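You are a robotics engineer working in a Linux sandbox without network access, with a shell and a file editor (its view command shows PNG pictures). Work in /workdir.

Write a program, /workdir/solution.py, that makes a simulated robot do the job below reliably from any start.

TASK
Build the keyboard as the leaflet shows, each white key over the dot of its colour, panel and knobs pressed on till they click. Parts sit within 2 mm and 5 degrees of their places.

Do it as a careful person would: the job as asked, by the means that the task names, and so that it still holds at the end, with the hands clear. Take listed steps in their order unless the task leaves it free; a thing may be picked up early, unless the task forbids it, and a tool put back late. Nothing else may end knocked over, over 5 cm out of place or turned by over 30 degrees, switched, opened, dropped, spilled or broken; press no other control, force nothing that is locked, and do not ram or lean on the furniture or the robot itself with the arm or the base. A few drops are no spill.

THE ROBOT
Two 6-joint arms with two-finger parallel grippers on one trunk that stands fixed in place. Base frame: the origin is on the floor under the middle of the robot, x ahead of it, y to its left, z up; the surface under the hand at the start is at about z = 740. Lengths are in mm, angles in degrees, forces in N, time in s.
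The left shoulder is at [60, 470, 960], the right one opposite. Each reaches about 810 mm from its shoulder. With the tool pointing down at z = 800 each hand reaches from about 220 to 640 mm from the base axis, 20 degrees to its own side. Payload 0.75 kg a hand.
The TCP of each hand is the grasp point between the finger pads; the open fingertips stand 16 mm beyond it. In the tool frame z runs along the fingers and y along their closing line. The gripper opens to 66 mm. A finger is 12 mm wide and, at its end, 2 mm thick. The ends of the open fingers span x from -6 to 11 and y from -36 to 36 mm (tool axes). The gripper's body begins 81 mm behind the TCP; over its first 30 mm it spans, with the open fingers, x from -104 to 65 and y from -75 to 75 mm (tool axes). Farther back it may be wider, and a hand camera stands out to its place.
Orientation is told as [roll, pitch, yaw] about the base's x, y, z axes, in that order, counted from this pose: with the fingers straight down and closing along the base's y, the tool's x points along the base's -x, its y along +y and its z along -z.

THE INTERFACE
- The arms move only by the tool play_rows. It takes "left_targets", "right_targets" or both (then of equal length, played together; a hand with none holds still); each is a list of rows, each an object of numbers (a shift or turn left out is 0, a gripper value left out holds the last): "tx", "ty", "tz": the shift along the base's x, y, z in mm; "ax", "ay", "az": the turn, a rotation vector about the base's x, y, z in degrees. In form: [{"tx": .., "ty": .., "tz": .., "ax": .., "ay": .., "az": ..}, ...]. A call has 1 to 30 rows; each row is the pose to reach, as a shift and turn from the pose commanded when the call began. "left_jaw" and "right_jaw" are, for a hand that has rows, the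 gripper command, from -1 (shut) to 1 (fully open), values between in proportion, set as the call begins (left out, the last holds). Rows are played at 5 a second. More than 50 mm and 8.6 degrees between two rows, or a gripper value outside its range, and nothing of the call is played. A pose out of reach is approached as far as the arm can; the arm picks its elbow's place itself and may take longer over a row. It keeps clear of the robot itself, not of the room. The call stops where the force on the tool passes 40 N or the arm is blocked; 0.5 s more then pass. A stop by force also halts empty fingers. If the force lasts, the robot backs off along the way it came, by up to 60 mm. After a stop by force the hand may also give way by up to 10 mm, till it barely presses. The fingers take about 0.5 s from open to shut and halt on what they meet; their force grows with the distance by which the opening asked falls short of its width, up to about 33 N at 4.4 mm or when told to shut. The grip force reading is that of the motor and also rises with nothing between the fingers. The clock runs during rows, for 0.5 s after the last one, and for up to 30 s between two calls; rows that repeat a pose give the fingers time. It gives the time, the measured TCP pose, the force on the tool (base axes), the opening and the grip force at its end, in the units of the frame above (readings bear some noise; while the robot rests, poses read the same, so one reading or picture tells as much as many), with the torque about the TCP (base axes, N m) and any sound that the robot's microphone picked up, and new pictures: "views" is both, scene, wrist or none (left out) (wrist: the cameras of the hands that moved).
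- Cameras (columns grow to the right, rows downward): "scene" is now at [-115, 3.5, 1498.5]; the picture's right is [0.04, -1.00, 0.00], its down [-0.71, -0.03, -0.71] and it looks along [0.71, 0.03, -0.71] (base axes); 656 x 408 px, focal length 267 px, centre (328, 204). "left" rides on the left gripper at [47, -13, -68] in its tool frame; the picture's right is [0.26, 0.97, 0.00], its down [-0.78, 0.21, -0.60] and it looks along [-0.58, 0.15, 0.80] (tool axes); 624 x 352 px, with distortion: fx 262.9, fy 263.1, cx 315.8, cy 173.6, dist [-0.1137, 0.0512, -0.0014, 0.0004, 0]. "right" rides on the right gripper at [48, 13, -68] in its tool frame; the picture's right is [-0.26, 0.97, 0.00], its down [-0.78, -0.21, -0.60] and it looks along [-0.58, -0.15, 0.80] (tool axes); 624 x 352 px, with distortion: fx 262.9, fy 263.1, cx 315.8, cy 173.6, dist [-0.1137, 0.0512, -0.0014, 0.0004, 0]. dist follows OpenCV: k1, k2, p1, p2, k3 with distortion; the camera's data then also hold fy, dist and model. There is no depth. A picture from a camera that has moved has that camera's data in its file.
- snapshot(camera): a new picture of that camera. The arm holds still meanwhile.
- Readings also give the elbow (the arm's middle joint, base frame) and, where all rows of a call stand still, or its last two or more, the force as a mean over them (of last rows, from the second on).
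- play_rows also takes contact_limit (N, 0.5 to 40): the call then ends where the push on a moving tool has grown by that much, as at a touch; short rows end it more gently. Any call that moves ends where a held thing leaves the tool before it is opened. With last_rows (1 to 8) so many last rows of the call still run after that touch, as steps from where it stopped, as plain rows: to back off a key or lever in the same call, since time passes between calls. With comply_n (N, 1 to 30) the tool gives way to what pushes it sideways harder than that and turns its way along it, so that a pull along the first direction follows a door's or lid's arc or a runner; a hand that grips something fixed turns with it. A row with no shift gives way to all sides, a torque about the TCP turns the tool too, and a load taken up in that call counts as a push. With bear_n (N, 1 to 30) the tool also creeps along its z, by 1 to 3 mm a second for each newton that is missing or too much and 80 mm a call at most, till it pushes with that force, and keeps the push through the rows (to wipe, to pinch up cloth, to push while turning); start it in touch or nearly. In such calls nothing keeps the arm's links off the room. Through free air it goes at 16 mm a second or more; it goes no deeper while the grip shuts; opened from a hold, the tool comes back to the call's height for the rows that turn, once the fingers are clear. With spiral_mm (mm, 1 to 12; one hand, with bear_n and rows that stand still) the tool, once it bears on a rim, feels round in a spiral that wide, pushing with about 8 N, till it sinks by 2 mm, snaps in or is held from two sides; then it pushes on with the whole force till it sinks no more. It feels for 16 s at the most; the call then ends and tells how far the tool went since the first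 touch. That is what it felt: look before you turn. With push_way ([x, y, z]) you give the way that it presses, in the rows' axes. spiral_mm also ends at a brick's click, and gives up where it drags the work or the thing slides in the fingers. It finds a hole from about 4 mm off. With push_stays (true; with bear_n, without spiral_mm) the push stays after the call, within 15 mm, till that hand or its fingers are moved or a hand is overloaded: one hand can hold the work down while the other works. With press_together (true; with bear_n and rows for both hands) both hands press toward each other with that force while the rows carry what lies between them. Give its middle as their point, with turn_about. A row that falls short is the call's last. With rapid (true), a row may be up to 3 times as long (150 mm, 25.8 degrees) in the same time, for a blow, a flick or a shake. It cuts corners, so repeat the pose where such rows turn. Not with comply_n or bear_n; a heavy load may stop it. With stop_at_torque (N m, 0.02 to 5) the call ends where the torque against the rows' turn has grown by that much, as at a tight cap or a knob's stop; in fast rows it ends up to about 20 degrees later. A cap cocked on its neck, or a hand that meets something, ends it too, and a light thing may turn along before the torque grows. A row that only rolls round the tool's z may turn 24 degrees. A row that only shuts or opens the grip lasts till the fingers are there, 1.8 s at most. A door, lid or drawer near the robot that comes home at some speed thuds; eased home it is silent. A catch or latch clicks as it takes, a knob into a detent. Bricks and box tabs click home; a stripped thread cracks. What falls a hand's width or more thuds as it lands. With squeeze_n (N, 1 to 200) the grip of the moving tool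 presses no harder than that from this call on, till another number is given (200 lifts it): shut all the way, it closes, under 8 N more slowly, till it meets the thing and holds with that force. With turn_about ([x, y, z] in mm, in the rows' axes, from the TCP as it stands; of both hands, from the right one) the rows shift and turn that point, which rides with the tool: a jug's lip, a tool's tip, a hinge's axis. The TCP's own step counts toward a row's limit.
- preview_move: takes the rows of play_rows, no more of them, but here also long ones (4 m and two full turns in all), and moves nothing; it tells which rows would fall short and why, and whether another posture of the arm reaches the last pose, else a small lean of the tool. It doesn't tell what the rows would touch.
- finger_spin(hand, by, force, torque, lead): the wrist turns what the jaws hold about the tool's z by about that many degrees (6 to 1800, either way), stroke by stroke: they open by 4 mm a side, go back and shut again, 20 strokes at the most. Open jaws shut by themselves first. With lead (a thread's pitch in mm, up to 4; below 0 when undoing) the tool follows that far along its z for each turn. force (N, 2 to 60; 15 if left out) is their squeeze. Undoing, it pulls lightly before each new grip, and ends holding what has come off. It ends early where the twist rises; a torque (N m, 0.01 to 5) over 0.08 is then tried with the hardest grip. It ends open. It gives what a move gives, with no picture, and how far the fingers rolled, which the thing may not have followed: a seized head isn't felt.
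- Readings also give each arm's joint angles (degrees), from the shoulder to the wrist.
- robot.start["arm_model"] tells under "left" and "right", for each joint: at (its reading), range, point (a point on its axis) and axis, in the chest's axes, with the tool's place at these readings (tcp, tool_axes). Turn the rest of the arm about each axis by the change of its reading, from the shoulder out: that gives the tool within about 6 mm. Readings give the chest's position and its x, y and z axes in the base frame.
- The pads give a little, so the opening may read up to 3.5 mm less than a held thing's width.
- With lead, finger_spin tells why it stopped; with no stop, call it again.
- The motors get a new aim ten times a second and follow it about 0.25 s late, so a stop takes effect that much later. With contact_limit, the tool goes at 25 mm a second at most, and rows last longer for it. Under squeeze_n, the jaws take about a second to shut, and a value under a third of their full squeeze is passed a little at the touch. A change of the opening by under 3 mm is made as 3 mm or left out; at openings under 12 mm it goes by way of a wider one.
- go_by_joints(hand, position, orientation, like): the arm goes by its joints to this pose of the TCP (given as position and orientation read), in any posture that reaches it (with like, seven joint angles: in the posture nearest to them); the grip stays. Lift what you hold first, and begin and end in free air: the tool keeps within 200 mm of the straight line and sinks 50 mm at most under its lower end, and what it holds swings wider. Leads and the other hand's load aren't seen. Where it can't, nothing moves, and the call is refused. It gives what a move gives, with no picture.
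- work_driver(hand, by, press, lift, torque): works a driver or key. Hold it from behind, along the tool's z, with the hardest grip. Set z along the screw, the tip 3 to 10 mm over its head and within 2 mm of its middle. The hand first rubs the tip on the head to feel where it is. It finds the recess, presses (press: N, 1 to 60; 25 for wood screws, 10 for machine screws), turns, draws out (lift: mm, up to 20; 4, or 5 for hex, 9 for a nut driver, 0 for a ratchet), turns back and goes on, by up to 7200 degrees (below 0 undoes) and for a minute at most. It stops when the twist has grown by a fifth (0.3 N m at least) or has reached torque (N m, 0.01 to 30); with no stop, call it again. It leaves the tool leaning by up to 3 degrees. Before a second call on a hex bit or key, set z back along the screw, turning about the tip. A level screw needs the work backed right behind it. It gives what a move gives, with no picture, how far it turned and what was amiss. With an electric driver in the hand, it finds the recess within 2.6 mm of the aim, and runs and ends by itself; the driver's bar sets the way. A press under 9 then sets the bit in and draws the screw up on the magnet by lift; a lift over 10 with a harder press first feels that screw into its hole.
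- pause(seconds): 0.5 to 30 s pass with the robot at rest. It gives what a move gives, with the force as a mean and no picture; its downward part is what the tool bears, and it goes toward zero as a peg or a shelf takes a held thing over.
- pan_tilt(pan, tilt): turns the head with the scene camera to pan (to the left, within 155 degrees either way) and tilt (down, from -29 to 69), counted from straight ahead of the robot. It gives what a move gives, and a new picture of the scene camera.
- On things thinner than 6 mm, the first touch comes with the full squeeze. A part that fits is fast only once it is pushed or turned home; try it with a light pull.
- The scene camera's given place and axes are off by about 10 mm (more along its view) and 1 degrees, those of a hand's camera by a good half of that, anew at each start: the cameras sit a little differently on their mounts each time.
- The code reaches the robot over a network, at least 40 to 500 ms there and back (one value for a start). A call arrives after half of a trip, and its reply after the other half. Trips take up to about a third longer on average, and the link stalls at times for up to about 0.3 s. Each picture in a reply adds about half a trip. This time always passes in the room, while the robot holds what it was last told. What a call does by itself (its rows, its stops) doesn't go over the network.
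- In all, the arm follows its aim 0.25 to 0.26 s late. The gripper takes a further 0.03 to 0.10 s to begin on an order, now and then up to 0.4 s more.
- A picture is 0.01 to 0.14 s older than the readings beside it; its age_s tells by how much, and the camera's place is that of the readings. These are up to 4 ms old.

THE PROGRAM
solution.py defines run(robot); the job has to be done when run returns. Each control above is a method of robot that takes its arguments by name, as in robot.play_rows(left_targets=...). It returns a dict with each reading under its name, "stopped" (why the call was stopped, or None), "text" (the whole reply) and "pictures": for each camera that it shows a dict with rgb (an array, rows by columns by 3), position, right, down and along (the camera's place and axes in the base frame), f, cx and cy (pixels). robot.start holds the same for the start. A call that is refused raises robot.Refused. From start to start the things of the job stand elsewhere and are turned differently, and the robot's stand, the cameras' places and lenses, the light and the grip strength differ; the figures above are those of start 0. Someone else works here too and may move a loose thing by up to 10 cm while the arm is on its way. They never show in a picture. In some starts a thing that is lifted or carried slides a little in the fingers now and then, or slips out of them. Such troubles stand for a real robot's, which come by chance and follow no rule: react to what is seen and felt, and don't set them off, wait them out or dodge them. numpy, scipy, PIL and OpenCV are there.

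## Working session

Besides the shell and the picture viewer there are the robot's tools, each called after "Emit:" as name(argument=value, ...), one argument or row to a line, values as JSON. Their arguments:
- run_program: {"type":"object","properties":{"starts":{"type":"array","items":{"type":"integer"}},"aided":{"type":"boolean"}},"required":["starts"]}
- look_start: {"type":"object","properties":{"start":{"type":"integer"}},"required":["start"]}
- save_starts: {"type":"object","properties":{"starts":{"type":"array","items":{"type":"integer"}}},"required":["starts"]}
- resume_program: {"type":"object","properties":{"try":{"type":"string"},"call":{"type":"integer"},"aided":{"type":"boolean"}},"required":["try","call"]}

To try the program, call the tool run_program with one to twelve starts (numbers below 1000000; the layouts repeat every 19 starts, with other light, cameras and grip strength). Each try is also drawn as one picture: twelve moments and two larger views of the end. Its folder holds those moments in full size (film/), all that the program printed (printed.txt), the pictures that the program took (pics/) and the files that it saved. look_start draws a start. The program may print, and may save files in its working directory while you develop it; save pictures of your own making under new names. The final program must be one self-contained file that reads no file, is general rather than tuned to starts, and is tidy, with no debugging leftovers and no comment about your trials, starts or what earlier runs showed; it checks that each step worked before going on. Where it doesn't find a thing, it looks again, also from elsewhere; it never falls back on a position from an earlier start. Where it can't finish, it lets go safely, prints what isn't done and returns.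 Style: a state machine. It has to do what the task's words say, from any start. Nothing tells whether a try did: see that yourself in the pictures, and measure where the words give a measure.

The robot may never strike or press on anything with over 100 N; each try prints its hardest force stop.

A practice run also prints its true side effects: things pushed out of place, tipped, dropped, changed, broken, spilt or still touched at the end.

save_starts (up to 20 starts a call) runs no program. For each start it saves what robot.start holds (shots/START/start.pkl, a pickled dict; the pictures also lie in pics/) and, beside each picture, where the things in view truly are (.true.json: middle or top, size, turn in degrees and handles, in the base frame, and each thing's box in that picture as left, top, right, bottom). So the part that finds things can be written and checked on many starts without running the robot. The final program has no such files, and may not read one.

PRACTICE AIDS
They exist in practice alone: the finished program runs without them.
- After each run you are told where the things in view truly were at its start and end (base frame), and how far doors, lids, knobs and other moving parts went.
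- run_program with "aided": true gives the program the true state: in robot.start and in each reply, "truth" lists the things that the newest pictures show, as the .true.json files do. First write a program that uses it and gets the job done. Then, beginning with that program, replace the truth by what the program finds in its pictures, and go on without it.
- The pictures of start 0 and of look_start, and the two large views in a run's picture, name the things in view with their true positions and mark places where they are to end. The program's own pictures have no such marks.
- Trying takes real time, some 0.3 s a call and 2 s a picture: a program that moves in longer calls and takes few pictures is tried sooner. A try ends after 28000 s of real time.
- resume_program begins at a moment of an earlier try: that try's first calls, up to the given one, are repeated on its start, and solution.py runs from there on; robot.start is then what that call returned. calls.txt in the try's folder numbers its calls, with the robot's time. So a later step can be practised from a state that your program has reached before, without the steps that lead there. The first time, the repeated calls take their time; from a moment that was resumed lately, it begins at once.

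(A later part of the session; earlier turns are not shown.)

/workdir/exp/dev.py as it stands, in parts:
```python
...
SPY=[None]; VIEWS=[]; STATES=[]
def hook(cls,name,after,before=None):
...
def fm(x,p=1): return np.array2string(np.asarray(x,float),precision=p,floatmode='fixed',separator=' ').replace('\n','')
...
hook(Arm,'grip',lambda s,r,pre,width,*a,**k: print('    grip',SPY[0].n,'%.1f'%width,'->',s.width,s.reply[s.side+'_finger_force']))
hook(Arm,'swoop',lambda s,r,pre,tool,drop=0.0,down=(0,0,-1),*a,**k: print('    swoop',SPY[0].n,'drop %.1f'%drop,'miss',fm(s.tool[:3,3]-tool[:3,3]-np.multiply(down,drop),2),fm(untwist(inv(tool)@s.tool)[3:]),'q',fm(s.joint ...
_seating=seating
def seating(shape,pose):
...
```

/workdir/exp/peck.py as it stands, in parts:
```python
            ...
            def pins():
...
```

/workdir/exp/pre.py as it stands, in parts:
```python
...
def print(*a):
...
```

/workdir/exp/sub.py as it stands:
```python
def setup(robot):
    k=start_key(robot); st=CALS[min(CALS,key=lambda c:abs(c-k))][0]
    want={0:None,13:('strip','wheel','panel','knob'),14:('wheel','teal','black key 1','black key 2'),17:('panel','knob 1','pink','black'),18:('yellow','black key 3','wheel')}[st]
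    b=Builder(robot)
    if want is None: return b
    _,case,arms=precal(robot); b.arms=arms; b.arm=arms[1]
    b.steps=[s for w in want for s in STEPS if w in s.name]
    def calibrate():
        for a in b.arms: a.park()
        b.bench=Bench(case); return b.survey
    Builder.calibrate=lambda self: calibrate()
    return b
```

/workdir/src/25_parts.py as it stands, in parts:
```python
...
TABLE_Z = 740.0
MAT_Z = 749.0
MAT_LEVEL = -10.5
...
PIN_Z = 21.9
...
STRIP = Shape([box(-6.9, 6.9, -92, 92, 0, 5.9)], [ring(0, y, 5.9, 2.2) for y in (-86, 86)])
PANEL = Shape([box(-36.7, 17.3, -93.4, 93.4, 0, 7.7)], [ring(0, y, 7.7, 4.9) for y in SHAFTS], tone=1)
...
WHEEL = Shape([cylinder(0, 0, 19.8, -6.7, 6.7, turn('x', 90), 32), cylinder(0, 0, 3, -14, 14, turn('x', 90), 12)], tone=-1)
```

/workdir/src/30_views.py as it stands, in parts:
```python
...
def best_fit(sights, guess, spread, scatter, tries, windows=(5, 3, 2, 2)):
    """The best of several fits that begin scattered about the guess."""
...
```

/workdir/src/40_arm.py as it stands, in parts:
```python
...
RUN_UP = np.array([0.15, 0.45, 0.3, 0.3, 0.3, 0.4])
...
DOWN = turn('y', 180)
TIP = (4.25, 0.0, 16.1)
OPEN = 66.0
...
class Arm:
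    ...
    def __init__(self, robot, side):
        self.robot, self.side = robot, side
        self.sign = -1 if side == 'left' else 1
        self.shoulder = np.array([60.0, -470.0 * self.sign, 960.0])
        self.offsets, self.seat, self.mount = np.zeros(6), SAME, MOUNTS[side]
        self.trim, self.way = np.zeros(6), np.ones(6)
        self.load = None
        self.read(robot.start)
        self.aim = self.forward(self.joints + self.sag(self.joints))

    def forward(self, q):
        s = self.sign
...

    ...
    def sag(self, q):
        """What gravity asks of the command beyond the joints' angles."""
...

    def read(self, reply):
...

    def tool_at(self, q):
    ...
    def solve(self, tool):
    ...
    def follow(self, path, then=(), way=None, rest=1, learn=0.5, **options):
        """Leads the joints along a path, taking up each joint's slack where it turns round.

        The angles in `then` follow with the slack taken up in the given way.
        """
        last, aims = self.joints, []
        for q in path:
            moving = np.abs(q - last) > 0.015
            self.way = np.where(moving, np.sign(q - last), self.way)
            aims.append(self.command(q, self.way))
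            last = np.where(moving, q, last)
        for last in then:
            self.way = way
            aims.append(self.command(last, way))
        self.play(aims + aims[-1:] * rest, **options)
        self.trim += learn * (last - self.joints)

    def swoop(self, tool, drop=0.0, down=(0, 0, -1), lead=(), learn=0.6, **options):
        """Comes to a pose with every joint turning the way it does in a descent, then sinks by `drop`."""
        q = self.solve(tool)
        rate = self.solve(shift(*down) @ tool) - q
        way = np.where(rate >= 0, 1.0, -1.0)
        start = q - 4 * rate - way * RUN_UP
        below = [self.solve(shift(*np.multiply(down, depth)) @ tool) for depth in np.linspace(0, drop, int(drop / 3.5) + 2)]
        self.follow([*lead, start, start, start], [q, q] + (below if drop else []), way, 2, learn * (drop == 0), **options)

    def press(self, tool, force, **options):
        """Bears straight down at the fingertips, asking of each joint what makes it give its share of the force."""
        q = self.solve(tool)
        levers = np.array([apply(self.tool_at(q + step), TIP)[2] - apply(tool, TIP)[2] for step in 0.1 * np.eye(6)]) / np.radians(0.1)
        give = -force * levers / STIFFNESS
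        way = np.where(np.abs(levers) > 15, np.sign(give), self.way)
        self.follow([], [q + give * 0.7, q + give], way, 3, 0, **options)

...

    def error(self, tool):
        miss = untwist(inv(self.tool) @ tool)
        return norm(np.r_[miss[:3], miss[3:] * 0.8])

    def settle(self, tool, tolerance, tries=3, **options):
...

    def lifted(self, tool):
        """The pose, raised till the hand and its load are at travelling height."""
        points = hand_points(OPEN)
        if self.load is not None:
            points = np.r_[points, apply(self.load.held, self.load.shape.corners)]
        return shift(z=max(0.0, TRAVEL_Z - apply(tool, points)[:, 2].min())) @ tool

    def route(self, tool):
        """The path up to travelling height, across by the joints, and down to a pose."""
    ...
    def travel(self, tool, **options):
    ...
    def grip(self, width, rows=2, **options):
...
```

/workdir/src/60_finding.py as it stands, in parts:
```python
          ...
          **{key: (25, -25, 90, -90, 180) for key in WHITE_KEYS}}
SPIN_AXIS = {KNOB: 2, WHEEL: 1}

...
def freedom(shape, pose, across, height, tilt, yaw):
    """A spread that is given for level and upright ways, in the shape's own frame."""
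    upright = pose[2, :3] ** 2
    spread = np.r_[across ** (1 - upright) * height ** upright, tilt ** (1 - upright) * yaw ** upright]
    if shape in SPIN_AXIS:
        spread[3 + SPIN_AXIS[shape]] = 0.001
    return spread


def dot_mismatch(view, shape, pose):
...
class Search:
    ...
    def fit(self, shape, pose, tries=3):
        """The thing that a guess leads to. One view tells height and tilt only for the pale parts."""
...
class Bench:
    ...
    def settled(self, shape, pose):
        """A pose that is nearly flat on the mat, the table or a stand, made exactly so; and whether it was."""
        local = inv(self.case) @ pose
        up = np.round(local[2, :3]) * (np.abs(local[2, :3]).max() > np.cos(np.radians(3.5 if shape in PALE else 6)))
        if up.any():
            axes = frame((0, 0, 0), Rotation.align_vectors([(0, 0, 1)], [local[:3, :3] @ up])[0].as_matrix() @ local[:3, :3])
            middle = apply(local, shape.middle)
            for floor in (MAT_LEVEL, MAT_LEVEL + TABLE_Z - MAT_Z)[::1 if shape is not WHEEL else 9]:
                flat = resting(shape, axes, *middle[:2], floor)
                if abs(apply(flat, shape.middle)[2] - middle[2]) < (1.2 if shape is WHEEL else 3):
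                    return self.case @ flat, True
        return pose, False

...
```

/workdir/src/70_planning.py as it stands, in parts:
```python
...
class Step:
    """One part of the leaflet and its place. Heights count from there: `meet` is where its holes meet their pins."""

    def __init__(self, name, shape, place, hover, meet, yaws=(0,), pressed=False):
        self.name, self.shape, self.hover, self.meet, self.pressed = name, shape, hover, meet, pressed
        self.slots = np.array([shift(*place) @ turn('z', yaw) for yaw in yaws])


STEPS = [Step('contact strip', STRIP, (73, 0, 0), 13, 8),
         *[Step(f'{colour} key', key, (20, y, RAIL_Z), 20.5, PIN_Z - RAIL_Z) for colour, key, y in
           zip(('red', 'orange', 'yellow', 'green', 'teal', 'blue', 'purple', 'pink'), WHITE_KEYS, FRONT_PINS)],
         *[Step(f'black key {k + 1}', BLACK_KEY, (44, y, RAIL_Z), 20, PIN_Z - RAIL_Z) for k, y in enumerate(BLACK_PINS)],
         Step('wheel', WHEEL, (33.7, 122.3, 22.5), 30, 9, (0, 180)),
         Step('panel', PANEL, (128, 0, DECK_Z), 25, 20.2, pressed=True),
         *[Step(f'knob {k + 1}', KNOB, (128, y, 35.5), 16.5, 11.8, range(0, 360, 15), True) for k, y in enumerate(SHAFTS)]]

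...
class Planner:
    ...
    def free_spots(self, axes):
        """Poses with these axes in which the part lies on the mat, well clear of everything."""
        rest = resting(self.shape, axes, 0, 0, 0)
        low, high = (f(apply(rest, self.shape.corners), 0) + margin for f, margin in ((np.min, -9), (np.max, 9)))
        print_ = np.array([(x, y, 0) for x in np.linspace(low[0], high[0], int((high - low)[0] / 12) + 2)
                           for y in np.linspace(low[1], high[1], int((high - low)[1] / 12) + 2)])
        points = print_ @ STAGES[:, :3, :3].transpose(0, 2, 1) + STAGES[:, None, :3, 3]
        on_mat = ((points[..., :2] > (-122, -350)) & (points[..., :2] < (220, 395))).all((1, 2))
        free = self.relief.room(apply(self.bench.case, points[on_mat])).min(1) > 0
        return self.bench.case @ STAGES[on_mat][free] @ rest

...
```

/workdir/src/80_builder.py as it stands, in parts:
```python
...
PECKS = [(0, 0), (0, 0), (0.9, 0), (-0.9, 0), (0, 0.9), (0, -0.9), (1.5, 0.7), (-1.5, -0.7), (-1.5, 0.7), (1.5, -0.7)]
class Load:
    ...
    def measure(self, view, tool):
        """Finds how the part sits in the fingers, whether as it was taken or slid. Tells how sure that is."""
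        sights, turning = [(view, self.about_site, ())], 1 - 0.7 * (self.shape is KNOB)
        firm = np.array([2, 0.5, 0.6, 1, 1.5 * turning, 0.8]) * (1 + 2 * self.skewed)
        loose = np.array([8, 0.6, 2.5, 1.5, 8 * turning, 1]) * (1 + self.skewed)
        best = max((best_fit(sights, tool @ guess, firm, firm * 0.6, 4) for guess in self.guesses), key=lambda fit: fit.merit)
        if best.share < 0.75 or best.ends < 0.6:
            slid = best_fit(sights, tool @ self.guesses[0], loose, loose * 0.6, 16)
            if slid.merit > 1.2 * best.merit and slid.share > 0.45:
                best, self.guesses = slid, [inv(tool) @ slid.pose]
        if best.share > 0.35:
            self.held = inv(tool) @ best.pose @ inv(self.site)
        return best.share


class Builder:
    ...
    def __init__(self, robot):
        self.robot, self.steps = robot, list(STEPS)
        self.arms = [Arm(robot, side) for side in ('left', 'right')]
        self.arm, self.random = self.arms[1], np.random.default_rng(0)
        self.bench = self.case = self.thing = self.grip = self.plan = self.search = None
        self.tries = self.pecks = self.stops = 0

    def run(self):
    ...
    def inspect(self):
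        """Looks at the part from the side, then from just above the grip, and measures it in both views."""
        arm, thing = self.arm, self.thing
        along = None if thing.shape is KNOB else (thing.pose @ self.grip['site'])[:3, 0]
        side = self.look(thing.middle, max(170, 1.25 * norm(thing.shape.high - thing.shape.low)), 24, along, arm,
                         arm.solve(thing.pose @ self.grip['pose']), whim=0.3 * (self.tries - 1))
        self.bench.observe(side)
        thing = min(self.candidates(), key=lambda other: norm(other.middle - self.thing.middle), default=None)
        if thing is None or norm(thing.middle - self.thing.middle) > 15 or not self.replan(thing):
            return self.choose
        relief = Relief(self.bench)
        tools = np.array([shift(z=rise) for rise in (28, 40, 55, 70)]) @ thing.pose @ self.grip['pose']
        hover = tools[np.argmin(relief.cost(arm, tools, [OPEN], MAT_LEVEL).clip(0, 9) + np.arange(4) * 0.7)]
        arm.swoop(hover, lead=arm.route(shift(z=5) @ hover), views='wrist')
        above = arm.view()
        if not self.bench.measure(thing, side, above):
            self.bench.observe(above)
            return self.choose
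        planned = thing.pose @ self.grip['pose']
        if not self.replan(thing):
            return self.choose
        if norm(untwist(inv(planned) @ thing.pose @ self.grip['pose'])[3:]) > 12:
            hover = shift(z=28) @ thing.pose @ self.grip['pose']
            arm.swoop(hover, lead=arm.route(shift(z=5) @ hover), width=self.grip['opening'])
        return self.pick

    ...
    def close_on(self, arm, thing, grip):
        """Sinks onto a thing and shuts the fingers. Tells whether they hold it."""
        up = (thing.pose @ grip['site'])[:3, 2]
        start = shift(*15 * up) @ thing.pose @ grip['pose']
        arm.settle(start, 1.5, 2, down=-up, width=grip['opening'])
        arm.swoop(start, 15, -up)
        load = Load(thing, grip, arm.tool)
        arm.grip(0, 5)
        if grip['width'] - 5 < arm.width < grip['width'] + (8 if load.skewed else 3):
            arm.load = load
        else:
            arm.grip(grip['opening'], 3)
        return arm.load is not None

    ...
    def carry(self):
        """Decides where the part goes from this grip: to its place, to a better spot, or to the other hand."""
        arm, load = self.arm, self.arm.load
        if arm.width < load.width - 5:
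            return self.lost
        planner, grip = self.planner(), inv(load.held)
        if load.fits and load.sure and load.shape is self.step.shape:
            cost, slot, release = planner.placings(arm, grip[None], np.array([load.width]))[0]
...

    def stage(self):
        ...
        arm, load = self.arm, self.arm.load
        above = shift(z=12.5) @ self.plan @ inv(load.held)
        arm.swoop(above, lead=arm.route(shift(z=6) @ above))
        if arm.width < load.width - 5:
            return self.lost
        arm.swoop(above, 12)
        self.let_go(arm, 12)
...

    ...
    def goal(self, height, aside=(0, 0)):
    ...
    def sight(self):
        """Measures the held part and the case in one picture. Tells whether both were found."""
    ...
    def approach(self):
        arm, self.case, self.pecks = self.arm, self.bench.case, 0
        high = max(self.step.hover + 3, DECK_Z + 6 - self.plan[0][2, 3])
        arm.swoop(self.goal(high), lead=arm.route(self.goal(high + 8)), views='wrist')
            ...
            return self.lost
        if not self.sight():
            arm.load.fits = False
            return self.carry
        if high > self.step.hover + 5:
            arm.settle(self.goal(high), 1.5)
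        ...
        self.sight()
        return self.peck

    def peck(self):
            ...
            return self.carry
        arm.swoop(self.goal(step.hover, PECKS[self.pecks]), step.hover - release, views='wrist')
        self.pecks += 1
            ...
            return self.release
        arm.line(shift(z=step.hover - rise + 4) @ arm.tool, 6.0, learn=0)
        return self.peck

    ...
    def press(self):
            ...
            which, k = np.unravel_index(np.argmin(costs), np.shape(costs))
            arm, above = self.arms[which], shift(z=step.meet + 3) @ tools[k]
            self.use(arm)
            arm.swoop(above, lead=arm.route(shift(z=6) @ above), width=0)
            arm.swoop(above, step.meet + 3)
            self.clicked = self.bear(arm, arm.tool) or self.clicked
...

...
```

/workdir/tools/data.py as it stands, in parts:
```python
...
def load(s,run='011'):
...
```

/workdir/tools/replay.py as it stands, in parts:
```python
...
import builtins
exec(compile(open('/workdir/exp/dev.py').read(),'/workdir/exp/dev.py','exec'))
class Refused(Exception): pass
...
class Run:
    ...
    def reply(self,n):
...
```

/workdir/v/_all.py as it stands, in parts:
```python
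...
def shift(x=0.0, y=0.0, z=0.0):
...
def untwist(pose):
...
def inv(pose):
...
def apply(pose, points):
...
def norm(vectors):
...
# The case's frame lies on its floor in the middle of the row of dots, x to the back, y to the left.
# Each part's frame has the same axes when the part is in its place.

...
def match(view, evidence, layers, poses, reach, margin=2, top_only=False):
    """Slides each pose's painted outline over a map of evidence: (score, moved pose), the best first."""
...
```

View /workdir/v/a.png

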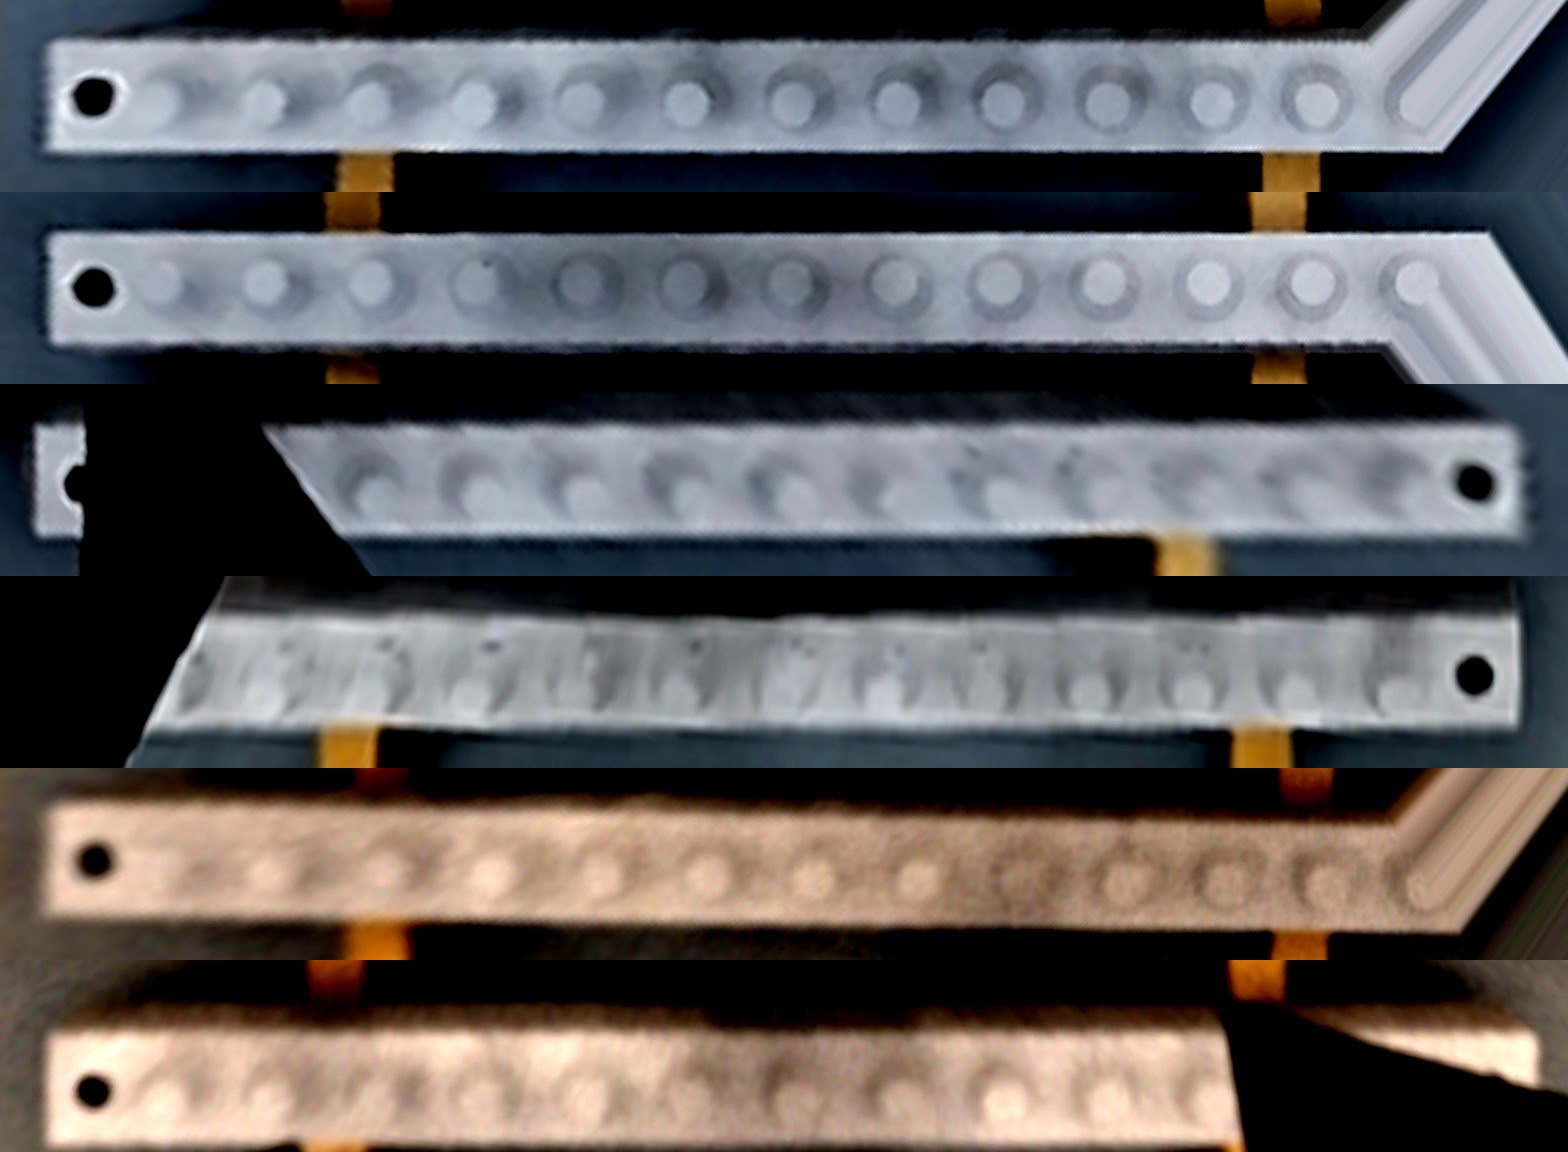

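View /workdir/v/b.png

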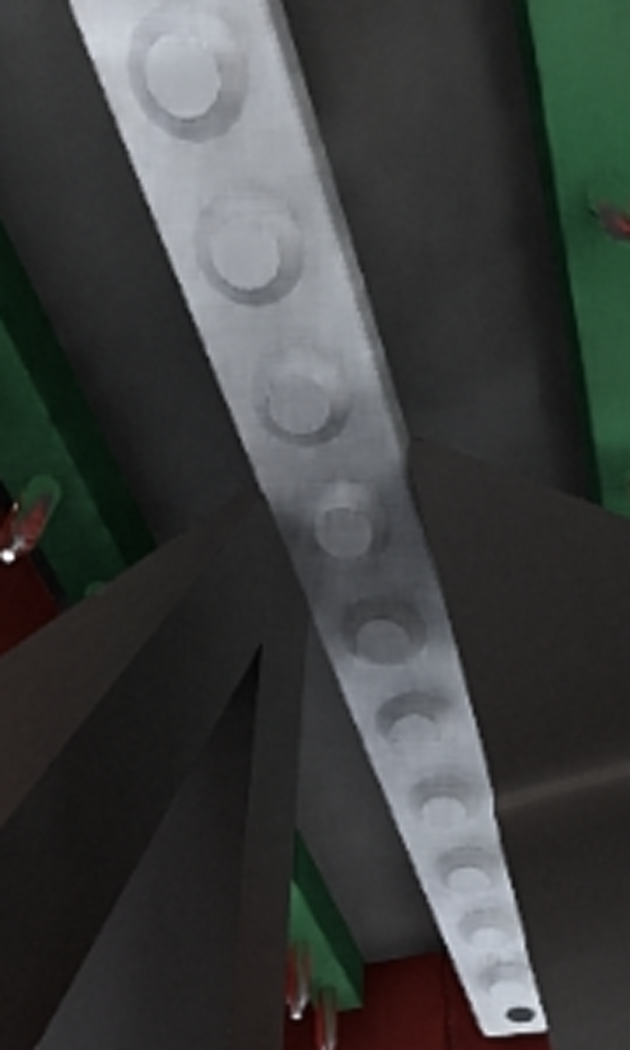

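```bash
cd /workdir; python3 - <<'EOF'
import re
def sub(path,old,new,count=1):
    s=open(path).read(); assert s.count(old)>=1,(path,old); open(path,'w').write(s.replace(old,new,count))
def cut(path,start,end,new):
    s=open(path).read(); i=s.index(start); j=s.index(end,i); open(path,'w').write(s[:i]+new+s[j:])
A='src/40_arm.py'
cut(A,'    def swoop(','    def press(','''    def poise(self, tool, down=DOWNWARD, lead=(), **options):
        """Comes to rest just short of a pose, with every joint's slack taken up as for a descent through it."""
        q = self.solve(tool)
        rate = self.solve(shift(*down) @ tool) - q
        way = np.where(rate >= 0, 1.0, -1.0)
        step = 4 * rate + way * RUN_UP
        for _ in range(4):
            self.follow([*lead, *[q - 2 * step] * 3], [q - 1.5 * step, q - step], way, 2, 0.8, **options)
            lead, beyond = (), self.joints - q
            foreseen = self.tool_at(q + np.where(beyond * way > 0, beyond, 0.2 * (beyond + step)))
            if norm(apply(foreseen, TIP) - apply(tool, TIP)) < 0.9:
                break

    def sink(self, tool, drop, down=DOWNWARD, **options):
        """Goes on from being poised, through the pose and by `drop` beyond it, without turning a joint round."""
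        below = [self.solve(shift(*depth * down) @ tool) for depth in np.linspace(0, drop, int(drop / 3.5) + 2)]
        self.follow([], [*np.linspace(self.meant, below[0], 4)[1:3], *below], self.way, 2, 0, **options)

''')
cut(A,'    def error(','    def lifted(','')
sub(A,"        self.trim += learn * (last - self.joints)","        self.meant, self.trim = last, self.trim + learn * (last - self.joints)")
sub(A,"        self.aim = self.forward(self.joints + self.sag(self.joints))\n\n    def forward","        self.meant, self.aim = self.joints, self.forward(self.joints + self.sag(self.joints))\n\n    def forward")
sub(A,"TIP = (4.25","DOWNWARD = np.array([0.0, 0.0, -1.0])\nTIP = (4.25")
F='src/60_finding.py'
sub(F,"""        spread[3 + SPIN_AXIS[shape]] = 0.001
""","""        spread[3 + SPIN_AXIS[shape]] = 0.001
    if shape is STRIP:
        spread[4] = 0.1
""")
sub(F,"for floor in (MAT_LEVEL, MAT_LEVEL + TABLE_Z - MAT_Z)[::1 if shape is not WHEEL else 9]:","for floor in MAT_LEVEL + np.array(FLOORS.get(shape, (0, TABLE_Z - MAT_Z))):")
sub(F,"< (1.2 if shape is WHEEL else 3):","< 3.5:")
sub(F,"SPIN_AXIS = {","FLOORS = {STRIP: (8, 0), PANEL: (8, 0), WHEEL: (1.5,)}\nSPIN_AXIS = {")
P='src/70_planning.py'
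sub(P,'Heights count from there: `meet` is where its holes meet their pins."""','''Heights count from there.

    From `entry` down the part must be in line with its place; at `meet` its holes meet their pins.
    """''')
sub(P,"place, hover, meet,","place, entry, meet,"); sub(P,"self.hover, self.meet, self.pressed = name, shape, hover,","self.entry, self.meet, self.pressed = name, shape, entry,")
sub(P,"(73, 0, 0), 13, 8)","(73, 0, 0), 15, 8)"); sub(P,"RAIL_Z), 20.5, PIN_Z","RAIL_Z), 17, PIN_Z"); sub(P,"RAIL_Z), 20, PIN_Z","RAIL_Z), 17, PIN_Z")
sub(P,"22.5), 30, 9,","22.5), 26, 9,"); sub(P,"DECK_Z), 25, 20.2","DECK_Z), 22, 20.2"); sub(P,"35.5), 16.5, 11.8","35.5), 13.5, 11.8")
sub(P,"print_ = np.array","outline = np.array"); sub(P,"                           for y in np.linspace(low[1]","                            for y in np.linspace(low[1]"); sub(P,"points = print_ @","points = outline @")
B='src/80_builder.py'
sub(B,"""        arm.swoop(hover, lead=arm.route(shift(z=5) @ hover), views='wrist')""","""        arm.travel(hover, rest=2, views='wrist')""")
sub(B,"""            hover = shift(z=28) @ thing.pose @ self.grip['pose']
            arm.swoop(hover, lead=arm.route(shift(z=5) @ hover), width=self.grip['opening'])""","""            arm.travel(shift(z=30) @ thing.pose @ self.grip['pose'], width=self.grip['opening'])""")
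sub(B,"""        start = shift(*15 * up) @ thing.pose @ grip['pose']
        arm.settle(start, 1.5, 2, down=-up, width=grip['opening'])
        arm.swoop(start, 15, -up)""","""        start = shift(*11 * up) @ thing.pose @ grip['pose']
        arm.poise(start, -up, width=grip['opening'])
        arm.sink(start, 11, -up)""")
sub(B,"""        above = shift(z=12.5) @ self.plan @ inv(load.held)
        arm.swoop(above, lead=arm.route(shift(z=6) @ above))""","""        above = shift(z=4) @ self.plan @ inv(load.held)
        arm.poise(above, lead=arm.route(shift(z=20) @ above))""")
sub(B,"arm.swoop(above, 12)","arm.sink(above, 4)")
cut(B,"        high = max(self.step.hover","        if arm.width <","""        arm.travel(self.goal(self.step.entry + 10), rest=2, views='wrist')
""")
cut(B,"        if high > self.step.hover + 5:","        return self.peck","")
sub(B,"""        arm.swoop(self.goal(step.hover, PECKS[self.pecks]), step.hover - release, views='wrist')""","""        goal = self.goal(step.entry, PECKS[self.pecks])
        arm.poise(goal)
        arm.sink(goal, step.entry - release, views='wrist')""")
sub(B,"step.hover - rise + 4","step.entry - rise + 12")
sub(B,"""        if not self.sight():
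            arm.load.fits = False
            return self.carry
""","""        self.sight()
""")
sub(B,"""            arm, above = self.arms[which], shift(z=step.meet + 3) @ tools[k]""","""            arm, above = self.arms[which], shift(z=step.meet) @ tools[k]""")
sub(B,"""            arm.swoop(above, lead=arm.route(shift(z=6) @ above), width=0)
            arm.swoop(above, step.meet + 3)""","""            arm.poise(above, lead=arm.route(shift(z=20) @ above), width=0)
            arm.sink(above, step.meet)""")
sub(B,"""        firm = np.array([2, 0.5, 0.6, 1, 1.5 * turning, 0.8]) * (1 + 2 * self.skewed)
        loose = np.array([8, 0.6, 2.5, 1.5, 8 * turning, 1]) * (1 + self.skewed)
        best = max((best_fit(sights, tool @ guess, firm, firm * 0.6, 4) for guess in self.guesses), key=lambda fit: fit.merit)""",
"""        firm = np.array([2, 0.5, 0.6, 0.3, 1.5 * turning, 0.8]) * (1 + 2 * self.skewed)
        loose = np.array([8, 0.6, 2.5, 0.4, 8 * turning, 1]) * (1 + 2 * self.skewed)
        hold = firm * ((1, 1, 0.15, 0.3, 0.04, 1) if self.shape in (STRIP, WHEEL) and not self.skewed else 1)
        best = max((best_fit(sights, tool @ guess, hold, hold * 0.6, 6) for guess in self.guesses), key=lambda fit: fit.merit)""")
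sub(B,"self.tries = self.pecks = self.stops = 0","self.tries = self.pecks = self.stops = 0\n        self.clicked = False")
D='exp/dev.py'
cut(D,"hook(Arm,'swoop'","_seating=",'''hook(Arm,'sink',lambda s,r,pre,tool,drop=0.0,down=DOWNWARD,*a,**k: print('    sink',SPY[0].n,'drop %.1f'%drop,'miss',fm(apply(s.tool,TIP)-apply(tool,TIP)-np.multiply(down,drop),2),fm(untwist(inv(tool)@s.tool)[3:]),'q',fm(s.joints,0),'F',s.reply[s.side+'_contact_force']))
''')
EOF
cat > tools/ed.py <<'EOF'
import os; os.chdir('/workdir')
A,C,F,P,B,V,D,S,K='src/40_arm.py','src/50_calibration.py','src/60_finding.py','src/70_planning.py','src/80_builder.py','src/30_views.py','exp/dev.py','src/20_shapes.py','src/25_parts.py'
def sub(path,old,new,count=1):
    s=open(path).read(); assert s.count(old)>=1,(path,old); open(path,'w').write(s.replace(old,new,count))
def cut(path,start,end,new):
    s=open(path).read(); i=s.index(start); j=s.index(end,i); open(path,'w').write(s[:i]+new+s[j:])
EOF
grep -n "swoop\|settle(\|\.hover" src/*.py; tools/build.sh "exp/pre.py exp/cals.py exp/dev.py exp/sub.py"
```

```text
1912 solution.py
```

Emit:
run_program(
  starts=[0,13,14,17,18],
)

```text
start 0: the program ran to its end; ended at 1437 s after 452 calls; force stops 0; side effects: none; picture: runs/017_start0/film.png
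truly, at the start (base frame, mm): red dot piano key middle [355.0, 170.0, 757.0], turned -93.0 degrees; black piano key middle [487.0, 55.0, 762.0], turned -88.0 degrees; orange dot piano key middle [312.0, -494.0, 755.0], turned 165.0 degrees; black piano key middle [487.0, 98.0, 762.0], turned -92.0 degrees; yellow dot piano key middle [583.0, -58.0, 757.0], turned -178.0 degrees; green dot piano key middle [450.0, -325.0, 757.0], turned 174.0 degrees; black piano key middle [356.0, 261.0, 762.0], turned -55.0 degrees; teal dot piano key middle [470.0, 326.0, 748.0], turned -6.0 degrees; black piano key middle [498.0, 225.0, 762.0], turned -110.0 degrees; blue dot piano key middle [438.0, -526.0, 748.0], turned -85.0 degrees; black piano key middle [338.0, 332.0, 753.0], turned 62.0 degrees; purple dot piano key middle [337.0, 104.0, 757.0], turned -85.0 degrees; pink dot piano key middle [355.0, -280.0, 757.0], turned -89.0 degrees; contact strip middle [580.0, -360.0, 761.0], turned -90.0 degrees; modulation wheel middle [495.0, -430.0, 771.0], turned -90.0 degrees; control panel middle [577.0, 140.0, 761.0], turned -90.0 degrees
truly, at the end (base frame, mm): red dot piano key middle [440.0, -52.0, 777.0], turned -90.0 degrees; black piano key middle [323.0, -49.0, 762.0], turned -90.0 degrees; orange dot piano key middle [440.0, -75.0, 777.0], turned -90.0 degrees; black piano key middle [464.0, -62.0, 782.0], turned -90.0 degrees; yellow dot piano key middle [439.0, -99.0, 777.0], turned -90.0 degrees; green dot piano key middle [440.0, -122.0, 777.0], turned -90.0 degrees; black piano key middle [464.0, -89.0, 782.0], turned -90.0 degrees; teal dot piano key middle [439.0, -146.0, 777.0], turned -90.0 degrees; black piano key middle [499.0, 225.0, 762.0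], turned -110.0 degrees; blue dot piano key middle [440.0, -169.0, 777.0], turned -90.0 degrees; black piano key middle [464.0, -131.0, 782.0], turned -90.0 degrees; purple dot piano key middle [439.0, -193.0, 777.0], turned -90.0 degrees; pink dot piano key middle [439.0, -217.0, 777.0], turned -90.0 degrees; modulation wheel middle [495.0, -430.0, 771.0], turned -90.0 degrees; control panel middle [577.0, 140.0, 761.0], turned -90.0 degrees; ribbed knob middle [530.0, -304.0, 757.0], turned 107.0 degrees

start 13: the program ran to its end; ended at 462 s after 168 calls; force stops 0; side effects: midi strip is still touched; picture: runs/017_start13/film.png
truly, at the start (base frame, mm): red dot piano key middle [405.0, 120.0, 757.0], turned -93.0 degrees; black piano key middle [340.0, -19.0, 762.0], turned 2.0 degrees; orange dot piano key middle [405.0, -385.0, 757.0], turned -90.0 degrees; black piano key middle [537.0, 48.0, 762.0], turned -92.0 degrees; yellow dot piano key middle [363.0, -164.0, 757.0], turned -22.0 degrees; green dot piano key middle [493.0, -498.0, 757.0], turned 179.0 degrees; black piano key middle [537.0, 91.0, 762.0], turned -91.0 degrees; teal dot piano key middle [396.0, 237.0, 748.0], turned 96.0 degrees; black piano key middle [429.0, 304.0, 753.0], turned 83.0 degrees; blue dot piano key middle [405.0, -440.0, 757.0], turned -90.0 degrees; black piano key middle [506.0, 228.0, 760.0], turned 26.0 degrees; purple dot piano key middle [405.0, 65.0, 757.0], turned -87.0 degrees; pink dot piano key middle [394.0, -552.0, 751.0], turned -89.0 degrees; contact strip middle [630.0, -410.0, 761.0], turned -90.0 degrees; modulation wheel middle [544.0, -480.0, 771.0], turned -90.0 degrees; control panel middle [627.0, 90.0, 761.0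], turned -90.0 degrees
truly, at the end (base frame, mm): red dot piano key middle [405.0, 120.0, 757.0], turned -93.0 degrees; black piano key middle [340.0, -18.0, 762.0], turned 2.0 degrees; orange dot piano key middle [405.0, -385.0, 757.0], turned -90.0 degrees; black piano key middle [538.0, 48.0, 762.0], turned -92.0 degrees; yellow dot piano key middle [363.0, -164.0, 757.0], turned -22.0 degrees; green dot piano key middle [493.0, -499.0, 757.0], turned 179.0 degrees; black piano key middle [538.0, 91.0, 762.0], turned -91.0 degrees; teal dot piano key middle [396.0, 237.0, 748.0], turned 96.0 degrees; black piano key middle [429.0, 304.0, 753.0], turned 83.0 degrees; blue dot piano key middle [405.0, -440.0, 757.0], turned -90.0 degrees; black piano key middle [506.0, 229.0, 760.0], turned 27.0 degrees; purple dot piano key middle [405.0, 65.0, 757.0], turned -87.0 degrees; pink dot piano key middle [394.0, -552.0, 751.0], turned -89.0 degrees; contact strip middle [421.0, -588.0, 955.0], turned -118.0 degrees; modulation wheel middle [545.0, -480.0, 771.0], turned -90.0 degrees; control panel middle [627.0, 90.0, 761.0], turned -90.0 degrees

start 14: the program ran to its end; ended at 364 s after 109 calls; force stops 0; side effects: none; picture: runs/017_start14/film.png
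truly, at the start (base frame, mm): red dot piano key middle [423.0, 355.0, 757.0], turned -48.0 degrees; black piano key middle [537.0, 155.0, 762.0], turned -88.0 degrees; orange dot piano key middle [405.0, -235.0, 757.0], turned -90.0 degrees; black piano key middle [537.0, 198.0, 762.0], turned -92.0 degrees; yellow dot piano key middle [336.0, 116.0, 757.0], turned 47.0 degrees; green dot piano key middle [405.0, -345.0, 757.0], turned -89.0 degrees; black piano key middle [537.0, 241.0, 762.0], turned -91.0 degrees; teal dot piano key middle [598.0, 372.0, 752.0], turned 87.0 degrees; black piano key middle [537.0, 284.0, 762.0], turned -88.0 degrees; blue dot piano key middle [386.0, -426.0, 748.0], turned -75.0 degrees; black piano key middle [537.0, 327.0, 762.0], turned -92.0 degrees; purple dot piano key middle [405.0, 215.0, 757.0], turned -87.0 degrees; pink dot piano key middle [405.0, -180.0, 757.0], turned -89.0 degrees; contact strip middle [630.0, -260.0, 761.0], turned -90.0 degrees; modulation wheel middle [545.0, -330.0, 771.0], turned -90.0 degrees; control panel middle [627.0, 240.0, 761.0], turned -90.0 degrees
truly, at the end (base frame, mm): red dot piano key middle [423.0, 355.0, 757.0], turned -48.0 degrees; black piano key middle [514.0, 40.0, 782.0], turned -90.0 degrees; orange dot piano key middle [405.0, -235.0, 757.0], turned -90.0 degrees; black piano key middle [537.0, 198.0, 762.0], turned -92.0 degrees; yellow dot piano key middle [336.0, 116.0, 757.0], turned 47.0 degrees; green dot piano key middle [405.0, -345.0, 757.0], turned -89.0 degrees; black piano key middle [514.0, 12.0, 782.0], turned -90.0 degrees; teal dot piano key middle [490.0, -45.0, 777.0], turned -90.0 degrees; black piano key middle [537.0, 284.0, 762.0], turned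 -88.0 degrees; blue dot piano key middle [386.0, -426.0, 748.0], turned -75.0 degrees; black piano key middle [537.0, 327.0, 762.0], turned -92.0 degrees; purple dot piano key middle [405.0, 215.0, 757.0], turned -87.0 degrees; pink dot piano key middle [405.0, -180.0, 757.0], turned -89.0 degrees; contact strip middle [630.0, -260.0, 761.0], turned -90.0 degrees; modulation wheel middle [475.0, 88.0, 783.0], turned -90.0 degrees; control panel middle [627.0, 240.0, 761.0], turned -90.0 degrees

start 17: the program ran to its end; ended at 624 s after 195 calls; force stops 1, the hardest at 40 N; side effects: none; picture: runs/017_start17/film.png
truly, at the start (base frame, mm): red dot piano key middle [447.0, 390.0, 748.0], turned 72.0 degrees; black piano key middle [355.0, 12.0, 762.0], turned -70.0 degrees; orange dot piano key middle [405.0, -285.0, 757.0], turned -90.0 degrees; black piano key middle [537.0, 148.0, 762.0], turned -92.0 degrees; yellow dot piano key middle [405.0, 110.0, 757.0], turned -87.0 degrees; green dot piano key middle [372.0, -445.0, 755.0], turned 121.0 degrees; black piano key middle [537.0, 191.0, 762.0], turned -91.0 degrees; teal dot piano key middle [380.0, 258.0, 757.0], turned 95.0 degrees; black piano key middle [607.0, 329.0, 746.0], turned 99.0 degrees; blue dot piano key middle [503.0, -279.0, 757.0], turned -168.0 degrees; black piano key middle [414.0, 209.0, 762.0], turned 106.0 degrees; purple dot piano key middle [405.0, 165.0, 757.0], turned -87.0 degrees; pink dot piano key middle [678.0, -348.0, 752.0], turned 2.0 degrees; contact strip middle [630.0, -310.0, 761.0], turned -90.0 degrees; modulation wheel middle [544.0, -380.0, 771.0], turned -90.0 degrees; control panel middle [627.0, 190.0, 761.0], turned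 -90.0 degrees
truly, at the end (base frame, mm): red dot piano key middle [447.0, 390.0, 748.0], turned 72.0 degrees; black piano key middle [356.0, 12.0, 762.0], turned -70.0 degrees; orange dot piano key middle [405.0, -285.0, 757.0], turned -90.0 degrees; black piano key middle [538.0, 148.0, 762.0], turned -92.0 degrees; yellow dot piano key middle [405.0, 110.0, 757.0], turned -87.0 degrees; green dot piano key middle [372.0, -445.0, 755.0], turned 121.0 degrees; black piano key middle [538.0, 191.0, 762.0], turned -91.0 degrees; teal dot piano key middle [380.0, 258.0, 757.0], turned 95.0 degrees; black piano key middle [607.0, 330.0, 746.0], turned 87.0 degrees; blue dot piano key middle [503.0, -279.0, 757.0], turned -168.0 degrees; black piano key middle [414.0, 209.0, 762.0], turned 107.0 degrees; purple dot piano key middle [405.0, 165.0, 757.0], turned -87.0 degrees; pink dot piano key middle [678.0, -348.0, 752.0], turned 1.0 degrees; contact strip middle [630.0, -310.0, 761.0], turned -90.0 degrees; modulation wheel middle [545.0, -380.0, 771.0], turned -90.0 degrees; control panel middle [561.0, -83.0, 791.0], turned -90.0 degrees

start 18: the program ran to its end; ended at 343 s after 106 calls; force stops 0; side effects: none; picture: runs/017_start18/film.png
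truly, at the start (base frame, mm): red dot piano key middle [341.0, 275.0, 757.0], turned 100.0 degrees; black piano key middle [487.0, 155.0, 762.0], turned -88.0 degrees; orange dot piano key middle [412.0, -242.0, 757.0], turned 101.0 degrees; black piano key middle [487.0, 198.0, 762.0], turned -92.0 degrees; yellow dot piano key middle [250.0, 118.0, 751.0], turned 176.0 degrees; green dot piano key middle [355.0, -345.0, 757.0], turned -89.0 degrees; black piano key middle [482.0, 434.0, 753.0], turned -89.0 degrees; teal dot piano key middle [355.0, 325.0, 757.0], turned -93.0 degrees; black piano key middle [535.0, 385.0, 753.0], turned -61.0 degrees; blue dot piano key middle [355.0, -290.0, 757.0], turned -90.0 degrees; black piano key middle [325.0, 387.0, 758.0], turned 48.0 degrees; purple dot piano key middle [355.0, 215.0, 757.0], turned -87.0 degrees; pink dot piano key middle [302.0, -172.0, 757.0], turned -170.0 degrees; contact strip middle [580.0, -260.0, 761.0], turned -90.0 degrees; modulation wheel middle [494.0, -330.0, 771.0], turned -90.0 degrees; control panel middle [577.0, 240.0, 761.0], turned -90.0 degrees
truly, at the end (base frame, mm): red dot piano key middle [341.0, 275.0, 757.0], turned 100.0 degrees; black piano key middle [488.0, 155.0, 762.0], turned -88.0 degrees; orange dot piano key middle [412.0, -242.0, 757.0], turned 101.0 degrees; black piano key middle [488.0, 198.0, 762.0], turned -92.0 degrees; yellow dot piano key middle [322.0, 20.0, 760.0], turned -165.0 degrees; green dot piano key middle [355.0, -345.0, 757.0], turned -89.0 degrees; black piano key middle [482.0, 434.0, 753.0], turned -89.0 degrees; teal dot piano key middle [355.0, 325.0, 757.0], turned -93.0 degrees; black piano key middle [535.0, 385.0, 753.0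], turned -61.0 degrees; blue dot piano key middle [355.0, -290.0, 757.0], turned -90.0 degrees; black piano key middle [325.0, 387.0, 758.0], turned 48.0 degrees; purple dot piano key middle [355.0, 215.0, 757.0], turned -87.0 degrees; pink dot piano key middle [302.0, -172.0, 757.0], turned -170.0 degrees; contact strip middle [580.0, -260.0, 761.0], turned -90.0 degrees; modulation wheel middle [495.0, -330.0, 771.0], turned -90.0 degrees; control panel middle [577.0, 240.0, 761.0], turned -90.0 degrees
```

```bash
cd /workdir; cat > tools/brief.py <<'EOF'
import sys,re
# brief.py run [from call] [to call]: compact log
t=open('/workdir/runs/%s/out.txt'%sys.argv[1]).read().split('\n'); lo=int(sys.argv[2]) if len(sys.argv)>2 else 0; hi=int(sys.argv[3]) if len(sys.argv)>3 else 10**9
full=len(sys.argv)>2; n=0; line=''
for l in t:
    m=re.match(r'([A-Z_]+) call (\d+) t=(\d+)',l)
    if m: n=int(m[2])
    if not lo<=n<=hi: continue
    if full:
        l=re.sub(r' +',' ',l).replace('[ ','[').replace(' call ',' ').replace('. ',' ').replace('.]',']'); l=re.sub(r' cpu=\d+','',l)
        if l.startswith(' grip') and 'v' not in sys.argv[-1]: l=' g '+l.split()[4]
        print(l[:200]); continue
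    if m:
        if m[1]=='NEXT_STEP': print(line); line='%s t=%s %s:'%(m[2],m[3],' '.join(l.split()[6:]))
        else: line+=' '+{'CHOOSE':'c','INSPECT':'i','PICK':'p'+l.split()[5][0].upper(),'CARRY':'','APPROACH':'a','PECK':'k','RELEASE':'r','CHECK':'ch'}.get(m[1],m[1]+'@'+m[2])
    elif 'seating' in l: line+='(%.1f,%.1f)'%(float(l.split()[2]),float(l.split()[4]))
    elif '!!' in l: line+=' <'+l.strip()[3:70]+'>'
    elif l and l[0]!=' ' and 'in its place' not in l: line+=' ['+l[:90]+']'
print(re.sub(' +',' ',line))
EOF
for s in 0 13 14 17 18; do echo == $s; python3 tools/brief.py 017_start$s; done
```

```text
== 0
 CALIBRATE@0 SURVEY@24
39 t=176 contact strip: c i pR  a k(1.4,4.4) r ch(1.2,-0.8)
52 t=216 red key: c i pL  a k(3.5,22.6) k(3.4,23.7) k  STAGE@66 c i pR  a k(0.8,5.3) r ch(0.2,-0.2)
84 t=315 orange key: c i pR  a k(0.3,2.3) r ch(0.4,-0.2)
96 t=351 yellow key: c i pR  STAGE@103 c i pR  a k(0.5,1.8) r ch(0.5,-0.3)
120 t=428 green key: c i pR  a k(0.9,12.3) k(2.0,16.9) k(1.9,16.6) k(0.7,9.2) r ch(0.3,-0.2)
141 t=482 teal key: c i pL  STAGE@148 c i pR  a k(0.6,1.4) r ch(0.6,-0.2)
166 t=570 blue key: c i pR  a k(0.1,3.3) r ch(0.2,-0.3)
181 t=624 purple key: c i pR <184 right hand out of reach, approached as far as the arm can: row > [stopped: out of reach] BACK_OFF@184 c i pR  a k(0.4,3.0) r ch(0.5,-0.3)
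197 t=666 pink key: c i pR  STAGE@203 c i pR  STAGE@214 c i pR  STAGE@224 c i pR  STAGE@234 c i pR  STAGE@244 <245 stopped in row 7 (right hand): the held thing left the tool; th> [stopped: stopped in row 7 (right hand): the held thing left the tool; the commanded pose i] BACK_OFF@245 LOST@245 FIND@245 c i c FIND@248 c i pR  STAGE@255 c i pR  STAGE@265 c i pR  STAGE@275 c i pR  STAGE@285 c i pR  STAGE@295 c i pR  STAGE@305 c i pR  STAGE@318 c i pR  STAGE@328 c i pR  a k(0.5,10.3) k(1.1,7.5) r ch(0.9,0.4)
347 t=1091 black key 1: c i pL  a k(0.8,2.8) r ch(2.5,28.7)
360 t=1133 black key 2: c i pL  STAGE@367 c i pR  a k(1.1,4.8) r ch(1.6,4.1)
384 t=1211 black key 3: c i pL  STAGE@391 c i pR  a k(7.2,18.4) k(0.8,2.0) r ch(2.9,10.0)
== 13
 SURVEY@2
== 14
 SURVEY@2
17 t=76 wheel: c i c i pR  STAGE@26 c i pL  a k(1.2,6.4) r ch(0.6,2.6)
44 t=160 teal key: c i pL  HAND_OVER@51  STAGE@62 c i pR  a k(0.3,4.8) r ch(0.2,-0.1)
80 t=279 black key 1: c i pL  a k(0.5,1.6) r ch(2.7,-6.1)
95 t=322 black key 2: c i pL  a k(0.9,2.7) r ch(0.6,-2.1)
== 17
 SURVEY@2
== 18
 SURVEY@2Traceback (most recent call last):
  File "/workdir/tools/brief.py", line 15, in <module>
    else: line+=' '+{'CHOOSE':'c','INSPECT':'i','PICK':'p'+l.split()[5][0].upper(),'CARRY':'','APPROACH':'a','PECK':'k','RELEASE':'r','CHECK':'ch'}.get(m[1],m[1]+'@'+m[2])
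                                                           ~~~~~~~~~^^^
IndexError: list index out of range
Traceback (most recent call last):
  File "/workdir/tools/brief.py", line 15, in <module>
    else: line+=' '+{'CHOOSE':'c','INSPECT':'i','PICK':'p'+l.split()[5][0].upper(),'CARRY':'','APPROACH':'a','PECK':'k','RELEASE':'r','CHECK':'ch'}.get(m[1],m[1]+'@'+m[2])
                                                           ~~~~~~~~~^^^
IndexError: list index out of range
Traceback (most recent call last):
  File "/workdir/tools/brief.py", line 15, in <module>
    else: line+=' '+{'CHOOSE':'c','INSPECT':'i','PICK':'p'+l.split()[5][0].upper(),'CARRY':'','APPROACH':'a','PECK':'k','RELEASE':'r','CHECK':'ch'}.get(m[1],m[1]+'@'+m[2])
                                                           ~~~~~~~~~^^^
IndexError: list index out of range
Traceback (most recent call last):
  File "/workdir/tools/brief.py", line 15, in <module>
    else: line+=' '+{'CHOOSE':'c','INSPECT':'i','PICK':'p'+l.split()[5][0].upper(),'CARRY':'','APPROACH':'a','PECK':'k','RELEASE':'r','CHECK':'ch'}.get(m[1],m[1]+'@'+m[2])
                                                           ~~~~~~~~~^^^
IndexError: list index out of range
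Traceback (most recent call last):
  File "/workdir/tools/brief.py", line 15, in <module>
    else: line+=' '+{'CHOOSE':'c','INSPECT':'i','PICK':'p'+l.split()[5][0].upper(),'CARRY':'','APPROACH':'a','PECK':'k','RELEASE':'r','CHECK':'ch'}.get(m[1],m[1]+'@'+m[2])
                                                           ~~~~~~~~~^^^
IndexError: list index out of range
```

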